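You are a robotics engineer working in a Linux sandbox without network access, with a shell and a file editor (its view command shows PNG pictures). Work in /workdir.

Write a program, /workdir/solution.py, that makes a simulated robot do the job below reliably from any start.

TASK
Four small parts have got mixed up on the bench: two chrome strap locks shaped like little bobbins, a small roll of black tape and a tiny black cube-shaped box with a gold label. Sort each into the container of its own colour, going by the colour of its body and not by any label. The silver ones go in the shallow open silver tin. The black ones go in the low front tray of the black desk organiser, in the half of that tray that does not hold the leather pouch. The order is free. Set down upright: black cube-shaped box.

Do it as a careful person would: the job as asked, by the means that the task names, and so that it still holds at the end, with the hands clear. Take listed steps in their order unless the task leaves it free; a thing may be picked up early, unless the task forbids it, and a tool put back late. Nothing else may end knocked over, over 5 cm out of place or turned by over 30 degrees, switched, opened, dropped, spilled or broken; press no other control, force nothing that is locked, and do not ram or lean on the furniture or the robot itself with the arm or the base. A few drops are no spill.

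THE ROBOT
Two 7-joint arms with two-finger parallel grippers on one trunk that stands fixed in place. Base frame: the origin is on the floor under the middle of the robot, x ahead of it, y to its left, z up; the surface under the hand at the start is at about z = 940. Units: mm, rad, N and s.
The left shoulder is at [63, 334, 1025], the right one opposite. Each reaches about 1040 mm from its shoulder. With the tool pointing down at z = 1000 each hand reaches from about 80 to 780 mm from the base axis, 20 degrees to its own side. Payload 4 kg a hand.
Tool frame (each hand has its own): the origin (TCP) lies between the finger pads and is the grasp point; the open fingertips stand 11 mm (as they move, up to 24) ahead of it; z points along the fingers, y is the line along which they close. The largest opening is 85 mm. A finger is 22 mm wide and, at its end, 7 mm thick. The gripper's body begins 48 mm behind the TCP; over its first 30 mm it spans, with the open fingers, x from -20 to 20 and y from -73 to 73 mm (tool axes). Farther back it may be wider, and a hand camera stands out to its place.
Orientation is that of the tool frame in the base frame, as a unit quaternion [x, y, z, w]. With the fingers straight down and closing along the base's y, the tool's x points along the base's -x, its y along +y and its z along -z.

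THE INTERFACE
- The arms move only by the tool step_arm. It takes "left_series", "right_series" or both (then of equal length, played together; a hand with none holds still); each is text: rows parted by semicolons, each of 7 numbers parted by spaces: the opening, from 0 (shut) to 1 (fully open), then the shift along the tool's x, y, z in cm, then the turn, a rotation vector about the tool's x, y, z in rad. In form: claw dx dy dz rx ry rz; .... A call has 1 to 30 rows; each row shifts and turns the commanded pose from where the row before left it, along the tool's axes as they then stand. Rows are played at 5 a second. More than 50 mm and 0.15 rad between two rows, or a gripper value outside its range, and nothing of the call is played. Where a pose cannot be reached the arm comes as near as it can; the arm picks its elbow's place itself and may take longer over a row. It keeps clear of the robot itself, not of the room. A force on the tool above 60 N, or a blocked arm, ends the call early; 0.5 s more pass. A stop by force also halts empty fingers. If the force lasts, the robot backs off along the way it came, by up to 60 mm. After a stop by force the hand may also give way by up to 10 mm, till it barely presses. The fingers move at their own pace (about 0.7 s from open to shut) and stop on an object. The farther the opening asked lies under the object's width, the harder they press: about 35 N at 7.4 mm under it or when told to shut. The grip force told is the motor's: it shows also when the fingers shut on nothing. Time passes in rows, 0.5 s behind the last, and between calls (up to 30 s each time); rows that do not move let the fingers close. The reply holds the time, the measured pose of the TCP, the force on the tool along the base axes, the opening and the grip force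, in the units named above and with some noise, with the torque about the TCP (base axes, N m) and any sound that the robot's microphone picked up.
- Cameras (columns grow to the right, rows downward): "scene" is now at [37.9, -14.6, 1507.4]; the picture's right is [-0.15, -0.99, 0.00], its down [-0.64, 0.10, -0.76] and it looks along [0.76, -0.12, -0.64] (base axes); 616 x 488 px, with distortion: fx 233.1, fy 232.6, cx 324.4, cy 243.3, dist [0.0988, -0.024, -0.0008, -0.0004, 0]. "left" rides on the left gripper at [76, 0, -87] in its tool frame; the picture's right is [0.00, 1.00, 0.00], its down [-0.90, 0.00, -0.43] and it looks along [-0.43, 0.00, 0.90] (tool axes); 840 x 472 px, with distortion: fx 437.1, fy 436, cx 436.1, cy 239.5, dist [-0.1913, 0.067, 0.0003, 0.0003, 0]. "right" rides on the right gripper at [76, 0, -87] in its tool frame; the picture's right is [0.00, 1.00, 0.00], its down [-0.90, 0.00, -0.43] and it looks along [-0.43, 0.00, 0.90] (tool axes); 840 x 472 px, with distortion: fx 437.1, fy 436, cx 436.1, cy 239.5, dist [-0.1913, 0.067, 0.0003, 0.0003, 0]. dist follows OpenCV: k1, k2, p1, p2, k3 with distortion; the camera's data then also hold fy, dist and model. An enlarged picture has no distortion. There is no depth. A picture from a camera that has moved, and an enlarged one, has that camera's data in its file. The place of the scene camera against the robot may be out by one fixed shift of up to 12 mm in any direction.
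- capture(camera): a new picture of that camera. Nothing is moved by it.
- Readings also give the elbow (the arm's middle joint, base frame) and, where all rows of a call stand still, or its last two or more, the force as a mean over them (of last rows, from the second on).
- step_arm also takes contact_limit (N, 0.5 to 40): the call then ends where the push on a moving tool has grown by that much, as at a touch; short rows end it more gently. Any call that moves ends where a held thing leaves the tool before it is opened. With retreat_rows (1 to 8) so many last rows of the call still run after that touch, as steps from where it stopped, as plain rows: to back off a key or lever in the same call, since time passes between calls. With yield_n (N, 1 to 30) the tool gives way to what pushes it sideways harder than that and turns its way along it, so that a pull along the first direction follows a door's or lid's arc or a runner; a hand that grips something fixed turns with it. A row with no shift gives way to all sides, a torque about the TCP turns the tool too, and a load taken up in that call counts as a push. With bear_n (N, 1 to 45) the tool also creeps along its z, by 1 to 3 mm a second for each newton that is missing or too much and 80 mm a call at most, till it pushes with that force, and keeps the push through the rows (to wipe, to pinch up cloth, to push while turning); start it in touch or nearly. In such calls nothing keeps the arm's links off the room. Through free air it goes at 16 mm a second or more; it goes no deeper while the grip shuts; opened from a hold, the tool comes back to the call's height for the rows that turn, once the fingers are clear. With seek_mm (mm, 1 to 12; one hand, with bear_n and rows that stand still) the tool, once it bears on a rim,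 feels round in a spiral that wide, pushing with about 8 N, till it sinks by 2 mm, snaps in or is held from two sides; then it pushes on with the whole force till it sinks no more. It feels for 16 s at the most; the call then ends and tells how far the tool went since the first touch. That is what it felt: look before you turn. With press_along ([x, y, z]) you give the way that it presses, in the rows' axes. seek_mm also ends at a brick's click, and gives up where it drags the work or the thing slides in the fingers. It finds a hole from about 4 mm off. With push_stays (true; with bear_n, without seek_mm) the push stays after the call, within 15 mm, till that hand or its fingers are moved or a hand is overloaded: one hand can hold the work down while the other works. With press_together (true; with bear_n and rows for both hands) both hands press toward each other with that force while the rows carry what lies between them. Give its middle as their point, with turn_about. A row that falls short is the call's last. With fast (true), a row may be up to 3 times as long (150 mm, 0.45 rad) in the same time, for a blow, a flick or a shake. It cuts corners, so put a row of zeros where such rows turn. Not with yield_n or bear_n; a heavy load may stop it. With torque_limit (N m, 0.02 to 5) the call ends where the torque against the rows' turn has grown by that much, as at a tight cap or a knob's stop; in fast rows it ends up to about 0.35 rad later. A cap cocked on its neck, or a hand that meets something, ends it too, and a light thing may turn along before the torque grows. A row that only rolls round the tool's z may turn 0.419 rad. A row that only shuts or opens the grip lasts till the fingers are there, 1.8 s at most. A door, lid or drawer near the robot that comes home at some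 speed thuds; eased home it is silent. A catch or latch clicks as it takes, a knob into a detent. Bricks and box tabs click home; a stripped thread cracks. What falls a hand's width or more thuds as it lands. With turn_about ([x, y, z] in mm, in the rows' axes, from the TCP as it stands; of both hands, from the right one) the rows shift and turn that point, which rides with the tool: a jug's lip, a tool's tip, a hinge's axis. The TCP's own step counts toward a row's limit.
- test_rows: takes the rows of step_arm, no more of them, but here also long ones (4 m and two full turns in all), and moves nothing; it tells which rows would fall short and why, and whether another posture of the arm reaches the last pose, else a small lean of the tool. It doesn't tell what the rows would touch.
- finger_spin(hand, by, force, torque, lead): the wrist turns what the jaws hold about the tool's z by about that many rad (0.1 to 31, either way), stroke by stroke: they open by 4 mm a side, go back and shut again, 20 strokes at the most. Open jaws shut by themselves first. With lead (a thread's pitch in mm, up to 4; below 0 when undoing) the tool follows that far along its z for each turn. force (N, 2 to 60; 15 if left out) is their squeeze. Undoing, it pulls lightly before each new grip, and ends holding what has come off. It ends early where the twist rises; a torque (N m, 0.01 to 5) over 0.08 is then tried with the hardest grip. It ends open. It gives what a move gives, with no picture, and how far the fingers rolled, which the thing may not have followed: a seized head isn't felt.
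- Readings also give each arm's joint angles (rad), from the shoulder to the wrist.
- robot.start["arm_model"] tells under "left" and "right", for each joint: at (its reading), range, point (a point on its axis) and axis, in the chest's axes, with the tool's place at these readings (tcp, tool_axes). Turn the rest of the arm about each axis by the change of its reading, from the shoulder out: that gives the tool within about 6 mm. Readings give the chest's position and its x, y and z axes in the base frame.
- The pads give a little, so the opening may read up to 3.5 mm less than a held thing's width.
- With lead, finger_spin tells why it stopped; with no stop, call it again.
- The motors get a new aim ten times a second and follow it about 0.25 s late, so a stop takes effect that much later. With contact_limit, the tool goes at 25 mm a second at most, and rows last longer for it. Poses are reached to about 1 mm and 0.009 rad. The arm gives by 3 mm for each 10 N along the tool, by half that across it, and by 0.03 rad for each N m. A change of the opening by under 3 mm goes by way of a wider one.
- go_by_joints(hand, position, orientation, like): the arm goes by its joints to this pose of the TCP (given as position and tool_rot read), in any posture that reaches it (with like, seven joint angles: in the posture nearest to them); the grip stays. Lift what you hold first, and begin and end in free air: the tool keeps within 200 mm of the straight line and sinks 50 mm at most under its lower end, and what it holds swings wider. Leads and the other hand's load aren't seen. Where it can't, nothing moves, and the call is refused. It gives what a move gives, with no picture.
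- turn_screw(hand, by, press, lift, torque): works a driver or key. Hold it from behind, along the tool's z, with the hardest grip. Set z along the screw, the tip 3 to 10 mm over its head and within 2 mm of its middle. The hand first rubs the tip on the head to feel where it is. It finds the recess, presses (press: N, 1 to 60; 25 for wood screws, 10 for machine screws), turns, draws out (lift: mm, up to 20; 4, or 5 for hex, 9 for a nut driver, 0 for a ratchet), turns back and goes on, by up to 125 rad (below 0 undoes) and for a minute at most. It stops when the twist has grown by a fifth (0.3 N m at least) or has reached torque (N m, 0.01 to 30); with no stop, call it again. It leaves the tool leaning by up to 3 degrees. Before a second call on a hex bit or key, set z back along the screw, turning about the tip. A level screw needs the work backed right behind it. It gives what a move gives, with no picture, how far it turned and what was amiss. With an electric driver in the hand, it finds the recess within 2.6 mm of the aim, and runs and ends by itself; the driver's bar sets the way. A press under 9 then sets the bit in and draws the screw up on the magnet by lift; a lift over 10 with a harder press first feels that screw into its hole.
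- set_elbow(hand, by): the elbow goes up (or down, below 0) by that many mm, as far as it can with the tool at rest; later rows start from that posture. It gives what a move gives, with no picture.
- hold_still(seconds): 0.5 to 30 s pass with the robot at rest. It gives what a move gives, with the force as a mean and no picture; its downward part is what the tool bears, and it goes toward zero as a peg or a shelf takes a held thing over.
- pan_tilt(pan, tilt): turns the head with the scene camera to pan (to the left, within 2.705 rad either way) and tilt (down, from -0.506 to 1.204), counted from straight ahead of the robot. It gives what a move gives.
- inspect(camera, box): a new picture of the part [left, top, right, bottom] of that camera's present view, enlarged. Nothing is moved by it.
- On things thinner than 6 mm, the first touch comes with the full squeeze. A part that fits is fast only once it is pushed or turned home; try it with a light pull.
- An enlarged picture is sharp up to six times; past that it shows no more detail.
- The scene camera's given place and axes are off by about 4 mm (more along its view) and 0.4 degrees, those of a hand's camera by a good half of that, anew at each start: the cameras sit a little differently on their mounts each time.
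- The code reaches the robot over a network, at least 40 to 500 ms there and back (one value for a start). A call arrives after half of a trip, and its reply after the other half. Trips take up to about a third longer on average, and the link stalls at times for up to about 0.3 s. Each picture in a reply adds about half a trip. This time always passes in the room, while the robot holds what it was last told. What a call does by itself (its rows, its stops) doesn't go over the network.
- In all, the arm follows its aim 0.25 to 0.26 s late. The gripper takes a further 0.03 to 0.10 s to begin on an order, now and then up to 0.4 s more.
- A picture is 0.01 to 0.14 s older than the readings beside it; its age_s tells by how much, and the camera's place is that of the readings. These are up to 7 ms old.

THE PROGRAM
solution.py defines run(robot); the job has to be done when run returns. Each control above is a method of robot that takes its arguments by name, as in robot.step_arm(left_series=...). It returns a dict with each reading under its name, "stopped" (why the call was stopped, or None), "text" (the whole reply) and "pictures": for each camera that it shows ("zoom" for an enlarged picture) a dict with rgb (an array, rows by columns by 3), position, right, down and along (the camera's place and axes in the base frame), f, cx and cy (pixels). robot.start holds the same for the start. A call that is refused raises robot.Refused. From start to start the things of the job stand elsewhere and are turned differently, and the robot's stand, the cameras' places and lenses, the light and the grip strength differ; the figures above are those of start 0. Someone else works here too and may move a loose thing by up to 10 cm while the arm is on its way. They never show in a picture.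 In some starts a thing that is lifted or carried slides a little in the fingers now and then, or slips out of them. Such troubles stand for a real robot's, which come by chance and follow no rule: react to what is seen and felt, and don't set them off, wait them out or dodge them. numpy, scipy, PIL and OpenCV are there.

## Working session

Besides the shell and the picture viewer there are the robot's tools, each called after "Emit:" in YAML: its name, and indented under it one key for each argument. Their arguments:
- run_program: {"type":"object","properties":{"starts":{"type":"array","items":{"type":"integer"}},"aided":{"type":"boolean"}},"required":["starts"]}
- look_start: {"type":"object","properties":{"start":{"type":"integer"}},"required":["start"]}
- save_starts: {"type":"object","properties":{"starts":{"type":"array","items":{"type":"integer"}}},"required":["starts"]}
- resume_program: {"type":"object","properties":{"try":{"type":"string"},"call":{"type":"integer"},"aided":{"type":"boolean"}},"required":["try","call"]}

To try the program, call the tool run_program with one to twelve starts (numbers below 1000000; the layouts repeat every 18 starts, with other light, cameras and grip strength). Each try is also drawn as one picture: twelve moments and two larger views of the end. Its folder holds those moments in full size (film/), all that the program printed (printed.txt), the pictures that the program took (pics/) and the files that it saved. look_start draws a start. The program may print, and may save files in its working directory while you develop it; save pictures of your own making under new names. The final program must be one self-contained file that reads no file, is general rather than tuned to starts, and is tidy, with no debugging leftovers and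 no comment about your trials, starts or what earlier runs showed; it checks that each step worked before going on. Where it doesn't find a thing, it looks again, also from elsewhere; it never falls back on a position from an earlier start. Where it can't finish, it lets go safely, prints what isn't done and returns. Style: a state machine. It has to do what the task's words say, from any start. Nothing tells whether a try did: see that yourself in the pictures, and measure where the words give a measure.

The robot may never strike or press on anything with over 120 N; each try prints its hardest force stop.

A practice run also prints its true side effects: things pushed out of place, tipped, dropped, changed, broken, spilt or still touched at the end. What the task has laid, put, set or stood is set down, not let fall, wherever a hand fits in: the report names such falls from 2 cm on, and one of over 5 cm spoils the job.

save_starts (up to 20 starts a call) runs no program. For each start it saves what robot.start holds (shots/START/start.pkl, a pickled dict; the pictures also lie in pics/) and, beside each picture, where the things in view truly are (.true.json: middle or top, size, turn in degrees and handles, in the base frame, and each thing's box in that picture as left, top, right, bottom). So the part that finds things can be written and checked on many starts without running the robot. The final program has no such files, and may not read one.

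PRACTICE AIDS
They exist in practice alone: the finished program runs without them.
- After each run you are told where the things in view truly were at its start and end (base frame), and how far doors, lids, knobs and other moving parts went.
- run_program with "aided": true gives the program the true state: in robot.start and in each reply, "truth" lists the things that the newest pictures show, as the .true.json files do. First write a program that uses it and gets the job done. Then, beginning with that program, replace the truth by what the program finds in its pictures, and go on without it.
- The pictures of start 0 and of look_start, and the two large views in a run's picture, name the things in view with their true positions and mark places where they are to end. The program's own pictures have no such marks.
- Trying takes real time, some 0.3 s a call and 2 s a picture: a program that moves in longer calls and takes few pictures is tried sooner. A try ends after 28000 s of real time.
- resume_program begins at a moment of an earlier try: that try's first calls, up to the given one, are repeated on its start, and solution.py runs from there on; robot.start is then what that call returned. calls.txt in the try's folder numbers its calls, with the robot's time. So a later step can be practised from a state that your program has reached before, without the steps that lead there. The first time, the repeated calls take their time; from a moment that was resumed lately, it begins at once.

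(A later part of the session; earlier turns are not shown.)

```bash
cd /workdir; md5sum solution.py dev/final_042.py; wc -l src/*; cat src/d_plan.py
```

```text
e536b42167a62bd374297a19aeda86b5  solution.py
e536b42167a62bd374297a19aeda86b5  dev/final_042.py
  122 src/a_head.py
  418 src/b_see.py
  172 src/c_arm.py
  290 src/d_plan.py
  342 src/e_job.py
 1344 total
# ---------------------------------------------------------------- planning

HOVER, NEAR = 75, 30                        # the hand looks at a part from so far back
CARRY_HEIGHT = 58                           # of a part's foot above the bench
FLOOR = {TIN: 4, TRAY: 8, None: 0}          # of a goal above the bench; None is the bench itself
GATE = {TIN: 25, TRAY: 60, None: 20}        # the last stretch, which goes straight down
TIN_WALLS = np.array([41.5, 29])
TRAY_SPOTS = {TAPE: (35, 47), BOX: (36.5, 103)}   # behind the tray's front, and from its middle
TRAY_LANE = (-26, -183)                     # where the bare strip along the tray's front begins
LANE_LEAN = rad(20)                         # at most, so that the hand's camera passes high over the guitar
QUARTER_TURNS = ((-45, 45), (-55, 35), (45, -45), (35, -55))


def holding(find, yaw, lean):
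    """The pose of a hand that holds a part."""
    grip = find.shape.grip
    tips = find.at + turned(yaw) @ [grip.ahead, 0, grip.tip + 11 * abs(np.sin(lean))]
    return Pose(tips, yaw, lean).backed(tip_ahead(grip.widths[1]))


def fitting_yaws(find):
    every = find.shape.grip.every
    count = rad(300) // every
    return wrap(find.yaw, every) + every * np.arange(-count, count + 1)


def hand_points(pose, opening):
    """Points on the fingertips, and points on the rest of the hand, the camera and its line of sight."""
    gap = opening / 2
    tips = block((-11, 11), (-gap - 6, -gap, gap, gap + 6), [tip_ahead(opening)])
    rest = np.vstack([block([0], (-gap - 30, gap + 30), [-22]), block((-20, 20), (-70, 70), [-60]),
                      block([85], (-45, 0, 45), [-75]), [[15, 0, -5], [28, 0, -25]]])
    return [pose.at + points @ pose.axes.T for points in (tips, rest)]


def finger_points(pose, opening):
    """Points on the edges of the fingers and their links, here and on the way down."""
    gap = opening / 2
    points = np.vstack([block((-13, 0, 13), (-gap - thick, -gap, gap, gap + thick), [z])
                        for z, thick in ((tip_ahead(opening), 9), (5, 14), (-8, 26), (-22, 36))])
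    return pose.at + points @ pose.axes.T


def clutter(points, room):
    """How near points come to other things; the lower ones count more."""
    return (ramp(points[:, 2], BENCH + 110, BENCH + 30) ** 3 * ramp(room.gap(points), 10, 0)).sum()


class Part:
    """One of the things to sort, and where it was last seen."""

    def __init__(self, kind, goal):
        self.kind, self.goal = kind, goal
        self.find = None
        self.done = False
        self.tries = 0


class Transfer(namedtuple('Transfer', 'arm goal source grasp target release risk')):
    """An arm takes a part from `source` to `target`, which is in the goal or on the bench.

    The `risk` grows with the danger that the fingers meet something, and with earlier failures of this grasp.
    """

    def aimed_at(self, find):
        turn = wrap(find.yaw - self.source.yaw, find.shape.grip.every)
        return self._replace(source=find, grasp=holding(find, self.grasp.yaw + turn, self.grasp.lean))

    def gripped_at(self, at):
        """The release moves ahead by as much as the hand has stood ahead of its aim at the grasp."""
        ahead = (at - self.grasp.at) @ turned(self.grasp.yaw) * [1, 0, 0]
        return self._replace(release=self.release.moved(turned(self.release.yaw) @ ahead))

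    @property
    def lifted(self):
        return self.grasp.backed(CARRY_HEIGHT / np.cos(self.grasp.lean))

    @property
    def gate(self):
        return self.release.raised(GATE[self.goal])


class Scene:
    """What is known of the bench, and the plans that follow from it."""

    def __init__(self, left, right):
        self.arms = {TIN: (right, left), TRAY: (left, right)}
        self.parts = [Part(LOCKS, TIN), Part(LOCKS, TIN), Part(TAPE, TRAY), Part(BOX, TRAY)]
        self.map = BenchMap()
        self.tin = self.tray = self.free_side = None
        self.failed_transfers, self.blocked_spots = [], []

    @property
    def complete(self):
        return bool(self.tin) and all(part.find for part in self.parts)

    def others(self, part):
        return [other.find for other in self.parts if other.find and other is not part]

    def room(self, part):
        tin = [self.tin] if self.tin and not self.in_tin(part.find.at, -10) else []
        return Room(self.map, tin + self.others(part), part.find)

    def failed_on(self, find):
        """The transfers that have failed on a part in this place and stance."""
        return [failed for failed in self.failed_transfers
                if apart(failed.source.at, find.at) < 30 and failed.source.shape.lying == find.shape.lying]

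    def in_tin(self, point, margin):
        return bool(self.tin) and (abs(self.tin.local(point)[:2]) < TIN_WALLS + margin).all()

    def in_organiser(self, point):
        return bool(self.tray) and (abs(self.tray.local(point)[:2] - [100, 0]) < [100, 160]).all()

    def is_loose(self, find, part):
        """Whether a find is outside the part's container, and is none of the other parts."""
        return (not self.in_organiser(find.at) and not (part.goal == TIN and self.in_tin(find.at, 5))
                and all(apart(find.at, other.at) > other.shape.radius + 6 for other in self.others(part)))

    def take_stock(self, views, centre, half):
        """Find the tin and the parts that have not been seen yet."""
        def candidates(shape):
            finds = distinct(find for view in views for find in search(view, shape, centre, half))
            return [find for find in distinct(confirmed(views, find, 2) for find in finds[:10]) if find.good]

        self.tin = self.tin or next(iter(candidates(OPEN_TIN)), None)
        missing = [part for part in self.parts if not part.find]
        finds = {kind: candidates(ON_BENCH[kind][0]) for kind in {part.kind for part in missing}}
        for part in reversed(missing):
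            part.find = next((find for find in finds[part.kind] if self.is_loose(find, part)), None)

    def likely(self, part, finds):
        """The finds that may be a lost part; it takes more at a place that was not seen bare before."""
        room, front = self.room(part), self.map.front
        doubts = (0.11 * max(ramp(room.gap(find.at), 18, 10), find.at[0] < front) for find in finds)
        return distinct(find for find, doubt in zip(finds, doubts)
                        if self.is_loose(find, part) and find.score - doubt >= find.shape.least)

    def move_tin(self, tin):
        """Take the tin, and what lies in it, to be at a new place."""
        tin = tin._replace(yaw=self.tin.yaw + wrap(tin.yaw - self.tin.yaw, np.pi))
        for part in self.parts:
            if part.find and self.in_tin(part.find.at, 0):
                part.find = part.find._replace(at=tin.place(self.tin.local(part.find.at)))
        self.tin = tin

    def container_middle(self, part):
        return self.tin.at if part.goal == TIN else self.tray.place([33, 80 * self.free_side, 0])

    def tick_off(self, part, view):
        """Mark a part as done if a view shows it in its container, beside those that came before."""
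        shapes = IN_CONTAINER[part.kind]
        if part.goal == TIN:
            places = self.tin.place(block((-24, -8, 8, 24), (-10, 10), [FLOOR[TIN]]))
            finds = [fit_near(view, shape, place, 8) for shape in shapes for place in places]
            finds = [find for find in finds if self.in_tin(find.at, -7)]
        else:
            places = self.tray.place(block([33], self.free_side * np.array([40, 66, 92, 118]), [FLOOR[TRAY]]))
            finds = [fit_near(view, shape, place) for shape in shapes for place in places]
        finds = distinct([find for find in finds if find.good], 16)
        expected = [other for other in self.parts if other.kind == part.kind and (other.done or other is part)]
        if len(finds) >= len(expected):
            for other, find in zip(expected, finds):
                other.find, other.done = find, True
        return part.done

    def plan(self, part):
        """The next transfer for a part: into its container, or, if that is safer, to a better place on the bench."""
        room = self.room(part)
        direct = self._onward(part, part.find, room)
        if direct and direct.risk < 1:
            return direct
        find = part.find
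        leans = [(lean, lean) for lean in find.shape.grip.leans]
        relays = self._transfers(part, find, None, self._free_spots(find, find.shape, room), leans, room)
        return next((relay for relay in islice(relays, 30) if (not direct or relay.risk < direct.risk - 0.9)
                     and self._onward(part, relay.target, room)), direct)

    def replan(self, part, transfer):
        """A transfer that is under way, with a new release in the tin; the held lock may tilt a little."""
        room, arm, spots = self.room(part), transfer.arm, self._spots(part, transfer.source)
        options = [(cost + 5 * abs(pose.lean - transfer.grasp.lean) + 0.1 * abs(pose.yaw - arm.pose.yaw), pose, target)
                   for lean in LOCK_GRIP.leans if abs(lean - np.degrees(transfer.grasp.lean)) < 25
                   for cost, pose, target in self._releases(arm, TIN, spots, lean, arm.width, room)]
        if not options:
            raise Setback('the tin is out of reach')
        _, release, target = min(options, key=lambda option: option[0])
        return transfer._replace(release=release, target=target)

    def _onward(self, part, find, room):
        """The best transfer that stands a lying box up, or that takes any other part to its container."""
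        if find.shape is LYING_BOX:
            options = self._transfers(part, find, None, self._free_spots(find, STANDING_BOX, room), QUARTER_TURNS, room)
        else:
            leans = [(lean, lean) for lean in find.shape.grip.leans]
            options = self._transfers(part, find, part.goal, self._spots(part, find), leans, room)
        return next(options, None)

    def _spots(self, part, find):
        if part.goal == TIN:
            x = 13 if find.shape.lying else 17
            return [find._replace(at=self.tin.place([side * x, 0, FLOOR[TIN]])) for side in (-1, 1)]
        x, y = TRAY_SPOTS[part.kind]
        return [find._replace(at=self.tray.place([x, y * self.free_side, FLOOR[TRAY]]))]

    @staticmethod
    def _free_spots(find, shape, room):
        """Roomy places in the middle of the bench, which both arms reach."""
        places = block(np.arange(300, 600, 15), np.arange(-320, -30, 15), [BENCH])
        spots = [Find(min(free, 90) - 0.1 * apart(place, find.at), shape, place, 0.0)
                 for place, free in zip(places, room.gap(places)) if free > 40]
        return distinct(spots, 70)[:4]

    def _grasps(self, arm, find, lean, room):
        for yaw in fitting_yaws(find):
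            pose = holding(find, yaw, rad(lean))
            points = np.vstack(hand_points(pose, find.shape.grip.opening))
            if room.admits(points) and arm.reaches(pose, pose.backed(HOVER)):
                failures = sum(failed.arm is arm and abs(yaw - failed.grasp.yaw) < 0.5
                               for failed in self.failed_on(find))
                risk = failures + 3 * room.danger(finger_points(pose, find.shape.grip.opening))
                lengthwise = find.shape.lying * abs(np.sin(yaw - find.yaw))
                yield risk + clutter(points, room) + 0.08 * abs(yaw) + lengthwise, risk, pose

    def _releases(self, arm, goal, spots, lean, width, room):
        yaws = [self.tray.yaw] if goal == TRAY else rad(np.arange(-270, 271, 15))
        for spot, yaw in product(spots, yaws):
            pose = holding(spot, yaw, rad(lean))
            gate = pose.raised(GATE[goal])
            tips, rest = hand_points(pose, spot.shape.grip.widths[-1])
            if goal == TRAY and arm.reaches(pose, gate, swivel=True):
                yield 0, pose, spot
            elif room.admits(rest) and arm.reaches(pose, gate, gate.backed(60)):
                pinch = self._pinch(spot, yaw, width) if goal == TIN else 0
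                if np.isfinite(pinch):
                    yield pinch + 0.3 * clutter(np.vstack([tips, rest]), room), pose, spot

    def _pinch(self, spot, yaw, width):
        """How tight it gets between the tin's walls and the other lock; endless if the fingers would jam."""
        half = (width + spot.shape.grip.play) / 2 + 12
        points = spot._replace(yaw=yaw).place(block((-11, 0, 11), (-half, 0, half), [0]))
        inside = abs(self.tin.local(points)[:, :2])
        if inside[:, 1].max() > TIN_WALLS[1] - 2:
            return np.inf
        taken = [part.find for part in self.parts if part.find and self.in_tin(part.find.at, 0)] + self.blocked_spots
        gaps = [apart(point, find.at) - find.shape.radius for find in taken for point in points]
        occupied = max((ramp(apart(spot.at, find.at), 22, 12) for find in taken), default=0)
        return 3 * ramp(min(gaps + [(TIN_WALLS - inside).min()]), 7, -23) + 5 * occupied

    def _transfers(self, part, find, goal, spots, leans, room):
        """The transfers that are within reach, best first."""
        options = []
        for (arm_rank, arm), (lean, last_lean) in product(enumerate(self.arms[part.goal]), leans):
            if goal == TRAY and arm_rank:
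                continue
            releases = list(self._releases(arm, goal, spots, last_lean, find.shape.grip.widths[1], room))
            for cost, risk, grasp in self._grasps(arm, find, lean, room) if releases else ():
                if lean != last_lean and grasp.axes[:, 2] @ turned(find.yaw)[:, 0] > 0:
                    continue
                for more, release, spot in releases:
                    turn = release.yaw - grasp.yaw
                    target = spot._replace(yaw=find.yaw + turn)
                    options.append((cost + more + 0.1 * abs(turn) + (last_lean / 40) ** 2 + 2 * arm_rank,
                                    Transfer(arm, goal, find, grasp, target, release, risk)))
        options.sort(key=lambda option: option[0])
        return (transfer for _, transfer in options[:60] if self.route(transfer, transfer.lifted, room))

    def route(self, transfer, start, room):
        """The way of a held part to above its target, as much as may be over bare bench; or None."""
        gate = transfer.gate
        if transfer.goal == TRAY:
            x, first = TRAY_LANE
            steep = gate._replace(lean=min(gate.lean, LANE_LEAN))
            ending = [steep.moved(self.tray.place([x, y, FLOOR[TRAY]]) - transfer.target.at)
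                      for y in (first, self.tray.local(transfer.target.at)[1])]
        else:
            rise = CARRY_HEIGHT - FLOOR[transfer.goal] - GATE[transfer.goal]
            ending = [gate.backed(rise / np.cos(gate.lean))]
        middle = Pose(*((a + b) / 2 for a, b in zip(start, ending[0])))

        def cost(via):
            legs = (np.linspace(via.at, end.at, 12) for end in (start, ending[0]))
            return sum(apart(leg[0], leg[-1]) * (1 + 2 * ramp(room.gap(leg), 35, 0).mean()) for leg in legs)

        for via in sorted((middle.moved(offset) for offset in grid(120, 40)), key=cost)[:12]:
            if transfer.arm.reaches(*through([start, via, *ending], 60), swivel=True):
                return [via, *ending]
        return None
```

```bash
cd /workdir; cat src/e_job.py; cat dev/mk.sh
```

```text
# ---------------------------------------------------------------- the job

class State(Enum):
    CHOOSE = auto()
    FIND_TRAY = auto()
    SURVEY = auto()
    APPROACH = auto()
    GRASP = auto()
    CARRY = auto()
    CHECK_TIN = auto()
    SET_DOWN = auto()
    VERIFY = auto()
    SEARCH = auto()
    RECOVER = auto()
    FINISH = auto()


class Job:
    """The state machine. Each state is the method of that name, and returns the next state."""

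    MOST_TRIES, MOST_SETBACKS = 8, 20
    LEFT_REST = pose_at(480, 330, 1220, 15, 15)
    RIGHT_READY, RIGHT_REST = pose_at(420, -300, 1150, -15, 0), pose_at(250, -680, 1170, -85, 0)
    TRAY_AREA = np.array([750, 300, BENCH]), 260
    TRAY_LOOKOUTS = (LEFT_REST, pose_at(480, 230, 1200, 10, 25), pose_at(500, 420, 1200, 30, 25))
    BENCH_AREA = np.array([520, -180, BENCH]), 400
    BENCH_LOOKOUTS = ((pose_at(270, -230, 1170, 0, -8), pose_at(420, -200, 1200, 0, 0),
                       pose_at(560, -150, 1180, 0, 5), pose_at(640, -170, 1150, 0, 17)),
                      (pose_at(530, -40, 1170, -30, 12), pose_at(400, -60, 1160, -70, 0),
                       pose_at(260, -80, 1160, -70, 0), pose_at(330, -360, 1160, -45, 0),
                       pose_at(520, -340, 1180, -15, 8)))

    def __init__(self, robot):
        self.robot = robot
        self.left = Arm(robot, 'left', self.LEFT_REST, self.LEFT_REST)
        self.right = Arm(robot, 'right', self.RIGHT_READY, self.RIGHT_REST)
        self.arm = self.left
        self.scene = Scene(self.left, self.right)
        self.tray_lookouts, self.bench_lookouts = list(self.TRAY_LOOKOUTS), list(self.BENCH_LOOKOUTS)
        self.survey_views = []
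        self.part = self.transfer = None
        self.loaded = False
        self.looks = []

    def run(self):
        state, setbacks = State.CHOOSE, 0
        while state is not State.FINISH:
            try:
                state = getattr(self, state.name.lower())()
            except (Setback, self.robot.Refused) as setback:
                print(f'Setback in {state.name}: {setback}')
                setbacks += 1
                state = State.RECOVER if setbacks < self.MOST_SETBACKS else State.FINISH
        self.finish()

    # States

    def choose(self):
        """Look for what is still unknown; then plan a transfer for the next part."""
        scene = self.scene
        self.part, self.transfer, self.looks = None, None, []
        if not scene.tray and self.tray_lookouts:
            return State.FIND_TRAY
        if not scene.complete and self.bench_lookouts:
            return State.SURVEY
        for part in scene.parts:
            container = scene.tin if part.goal == TIN else scene.tray
            if container and part.find and not part.done and part.tries < self.MOST_TRIES:
                part.tries += 1
                self.part, self.transfer = part, scene.plan(part)
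                if self.transfer:
                    return State.APPROACH
        return State.FINISH

    def find_tray(self):
        """Find the organiser from afar, then measure it and see which half holds the pouch."""
        self.arm = self.left
        self.left.swing(self.tray_lookouts.pop(0))
        finds = search(self.look(), FRONT_TRAY, *self.TRAY_AREA)
        if finds and finds[0].good:
            self.left.move(Pose(finds[0].place([-36, -30, 160]), finds[0].yaw, rad(15)))
            view = self.look()
            tray = refine(view, finds[0])
            above = [tray.place(block(np.arange(15, 56, 2), side * np.arange(60, 140, 2), [65])) for side in (-1, 1)]
            right, left = (np.percentile(view.read(view.tone, view.project(points)[None]), 97) for points in above)
            if tray.good and abs(left - right) > 0.6:
                self.scene.tray, self.scene.free_side = tray, np.sign(right - left)
        self.left.park()
        return State.CHOOSE

    def survey(self):
        """Photograph the bench from a row of places, and find the tin and the parts."""
        first, *rest = self.bench_lookouts.pop(0)
        self.engage(self.right).swing(first)
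        self.survey_views.append(self.look())
        for pose in rest:
            self.right.move(pose)
            self.survey_views.append(self.look())
        self.scene.take_stock(self.survey_views, *self.BENCH_AREA)
        return State.CHOOSE

    def approach(self):
        """Come down to the part in steps, and set the aim right by a look at each."""
        arm, part = self.engage(self.transfer.arm), self.part
        arm.travel(self.transfer.grasp.backed(HOVER), part.find.shape.grip.opening)
        for step in range(4):
            find = follow(self.look(), part.find)
            if find.score < 0.75 * find.shape.least:
                if not self.scene.failed_on(part.find):
                    print(f'The {part.kind} is not where it was seen.')
                    self.scene.failed_transfers.append(self.transfer)
                    self.transfer = None
                    self.plan_search(part.find.at)
                    return State.SEARCH
                find = part.find    # a search from several sides has just found it here again
            shift = apart(find.at, part.find.at)
            part.find, self.transfer = find, self.transfer.aimed_at(find)
            if step and shift < 5:
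                return State.GRASP
            arm.move(self.transfer.grasp.backed(NEAR), step=20)
        raise Setback(f'the place of the {part.kind} stays unsure')

    def grasp(self):
        """Close the fingers on the part, check its width and lift it."""
        arm, transfer = self.arm, self.transfer
        least, usual, most = transfer.source.shape.grip.widths
        if arm.move(transfer.grasp.backed(NEAR), transfer.grasp, step=5, touch=6):
            if np.linalg.norm(arm.pose.at - transfer.grasp.at) > 8:
                raise Setback('the fingers met something')
            arm.move(arm.pose.backed(3))
        else:
            arm.settle(transfer.grasp)
        arm.grip(least - 7)
        if not (arm.holds and least <= arm.width <= most):
            arm.grip(transfer.source.shape.grip.opening)
            raise Setback(f'the fingers missed the {self.part.kind}')
        self.transfer, self.loaded, arm.trail = transfer.gripped_at(arm.pose.at), True, []
        if transfer.goal == TIN and arm.width > usual + 2:
            self.transfer = self.scene.replan(self.part, self.transfer)
        arm.move(transfer.lifted, step=15)
        self.check_hold()
        return State.CARRY

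    def carry(self):
        route = self.scene.route(self.transfer, self.arm.pose, self.scene.room(self.part))
        if not route:
            raise Setback('there is no way within reach')
        self.arm.move(*route, step=30)
        self.check_hold()
        return State.CHECK_TIN if self.transfer.goal == TIN else State.SET_DOWN

    def check_tin(self):
        """See on the way down that the tin is still there, and follow it if it has been moved."""
        for pose in (self.transfer.gate, None):
            if refine(self.look(), self.scene.tin).score < 0.4 and self.relocate_tin():
                self.transfer = self.scene.replan(self.part, self.transfer)
                return State.CARRY
            if pose:
                self.arm.move(pose, step=15)
        return State.SET_DOWN

    def set_down(self):
        """Lower the part till it rests, a little to the side if it meets a rim, and let go."""
        arm, transfer = self.arm, self.transfer
        for nudge in ((0, 0, 0), (4, 0, 0), (-4, 0, 0), (0, 6, 0), (0, -6, 0)):
            shift = turned(transfer.release.yaw) @ nudge
            gate = transfer.gate.moved(shift)
            if self.lower(gate, transfer.release.moved(shift)):
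                self.part.find = transfer.target
                self.let_go(gate)
                return State.VERIFY
            arm.move(arm.pose.up_to(gate), step=5, touch=15)
        self.scene.blocked_spots.append(transfer.target)
        raise Setback(f'the {self.part.kind} finds no place to rest')

    def verify(self):
        """See that the part is in its container. On the bench, the next approach looks at it."""
        arm, part, transfer = self.arm, self.part, self.transfer
        if transfer.goal is None:
            return State.CHOOSE
        arm.opening = arm.FULL_OPENING
        arm.move(arm.drawn_back(transfer.gate, transfer.gate.at[2] + 45), step=20)
        if self.delivered(self.look()):
            return State.CHOOSE
        print(f'The {part.kind} does not show in the {part.goal}.')
        self.transfer = None
        self.plan_search(part.find.at)
        return State.SEARCH

    def search(self):
        """Take the next of the looks for a lost part."""
        if not self.looks:
            self.part.tries = self.MOST_TRIES
            return State.CHOOSE
        return State.CHOOSE if self.looks.pop(0)() else State.SEARCH

    def recover(self):
        """Put back what the hand holds, get the hand clear, and look for the part that it was after."""
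        arm, transfer = self.arm, self.transfer
        arm.grip(arm.opening)
        if transfer:
            way = [pose.at for pose in reversed(arm.trail)] if self.loaded else []
            if self.loaded and not arm.holds:
                self.plan_search(*way, self.part.find.at)
            else:
                self.scene.failed_transfers.append(transfer)
                self.plan_search(self.part.find.at, *way)
            self.put_back()
            self.transfer = None
        arm.rise()
        arm.grip(arm.FULL_OPENING)
        arm.swing(arm.ready)
        return State.SEARCH if self.looks else State.CHOOSE

    def finish(self):
        """Let go safely, take the hands clear and tell what is not done."""
        for step in (self.put_back, self.arm.park):
            try:
                step()
            except (Setback, self.robot.Refused) as setback:
                print(f'Setback in {State.FINISH.name}: {setback}')
        for part in self.scene.parts:
            if not part.done:
                print(f'Not done: the {part.kind} was not seen in the {part.goal}.')
        if all(part.done for part in self.scene.parts):
            print('All four parts are in their containers.')

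    # Steps that the states share

    def engage(self, arm):
        """Work with this arm, with the other one out of its way."""
        self.arm = self.right if arm is self.left else self.left
        self.arm.park()
        self.arm = arm
        return arm

    def look(self):
        view = self.arm.look()
        self.scene.map.add(view)
        return view

    def views_of(self, point):
        """Views of a point of the bench from one side after another."""
        arm = next((arm for arm in (self.arm, self.right, self.left) if arm.vantages(point)), self.arm)
        for pose in arm.vantages(point):
            self.engage(arm).travel(pose)
            yield self.look()

    def plan_search(self, *places):
        """Line up the looks for a lost part: round these places and in its container, then all over."""
        leads = []
        for back, place in product((0, -90), places):
            lead = np.array([place[0] + back, place[1], BENCH])
            if all(apart(lead, other) > 80 for other in leads):
                leads.append(lead)
        self.looks = [partial(self.look_round, lead) for lead in leads]
        over_container = apart(places[0], self.scene.container_middle(self.part)) < 60
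        self.looks.insert(0 if over_container else len(leads), self.look_in_container)
        self.looks += [partial(self.look_from, pose) for row in self.BENCH_LOOKOUTS for pose in row]

    def look_round(self, point):
        return any(self.recognise(view, point, 140) for view in islice(self.views_of(point), 1))

    def look_in_container(self):
        return any(map(self.delivered, self.views_of(self.scene.container_middle(self.part))))

    def look_from(self, pose):
        self.engage(self.right).travel(pose)
        return self.recognise(self.look(), *self.BENCH_AREA)

    def recognise(self, view, centre, half):
        """Whether a view shows the lost part; close looks from several sides settle it and its stance."""
        part, shapes = self.part, ON_BENCH[self.part.kind]
        finds = [find for shape in shapes for find in search(view, shape, centre, half)]
        for candidate in self.scene.likely(part, finds)[:2]:
            views = list(self.views_of(candidate.at))
            fits = [confirmed(views, fit_near(each, shape, candidate.at), 3) for each in views for shape in shapes]
            for find in self.scene.likely(part, fits)[:1]:
                part.find = find
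                return True
        return False

    def delivered(self, view):
        if self.part.goal == TIN:
            tin = fit_near(view, OPEN_TIN, self.scene.tin.at)
            if not tin.good:
                tin = next((find for find in search(view, OPEN_TIN, self.scene.tin.at, 140) if find.good), None)
            if not tin:
                return False
            self.scene.move_tin(tin)
        return self.scene.tick_off(self.part, view)

    def relocate_tin(self):
        """Find the tin from higher up, and tell whether it has been moved."""
        arm, old = self.arm, self.scene.tin
        above = arm.drawn_back(arm.pose)
        for offset in ((0, 0, 0), (-90, 0, 0), (-40, -70, 0), (-40, 70, 0)):
            if arm.reaches(above.moved(offset), swivel=True):
                arm.move(above.moved(offset), step=30)
                self.check_hold()
                for tin in search(self.look(), OPEN_TIN, old.at, 140)[:1]:
                    if tin.good:
                        self.scene.move_tin(tin)
                        return apart(tin.at, old.at) > 6 or abs(wrap(tin.yaw - old.yaw, np.pi)) > 0.15
        raise Setback('the tin is not to be seen')

    def check_hold(self):
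        if not self.arm.holds:
            raise Setback(f'the {self.part.kind} has slipped out')

    def lower(self, gate, rest):
        """Lower the held part from `gate`, and tell whether it came to rest where it should."""
        touched = (self.arm.move(gate, rest.raised(14), step=5, touch=4)
                   or self.arm.move(rest.raised(-12), step=2, touch=3))
        self.check_hold()
        return touched and self.arm.pose.at[2] < rest.at[2] + self.transfer.source.shape.grip.slide

    def let_go(self, above):
        self.arm.grip(self.arm.width + self.transfer.source.shape.grip.play)
        if self.arm.holds:
            raise Setback('the fingers have not let go')
        self.loaded = False
        self.arm.move(above, step=15)

    def put_back(self):
        """Take a held part up and back the way it came, and set it down; failing that, set it down on the spot."""
        arm = self.arm
        if self.loaded and arm.holds:
            grasp = self.transfer.grasp
            way = [pose for pose in reversed(arm.trail) if pose.at[2] > grasp.at[2] + NEAR] + [grasp.backed(NEAR)]
            try:
                arm.move(arm.pose.up_to(way[0]), *way, step=30)
                self.lower(way[-1], grasp)
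            except Setback:
                if arm.holds:
                    arm.move(arm.pose.raised(grasp.at[2] - 10 - arm.pose.at[2]), step=3, touch=3)
            self.let_go(arm.pose.backed(NEAR))
        self.loaded = False


def run(robot):
    Job(robot).run()
#!/bin/bash
cd /workdir; cat src/*.py "$@" > solution.py; python3 -c "import ast;ast.parse(open('solution.py').read())" && wc -l solution.py
```

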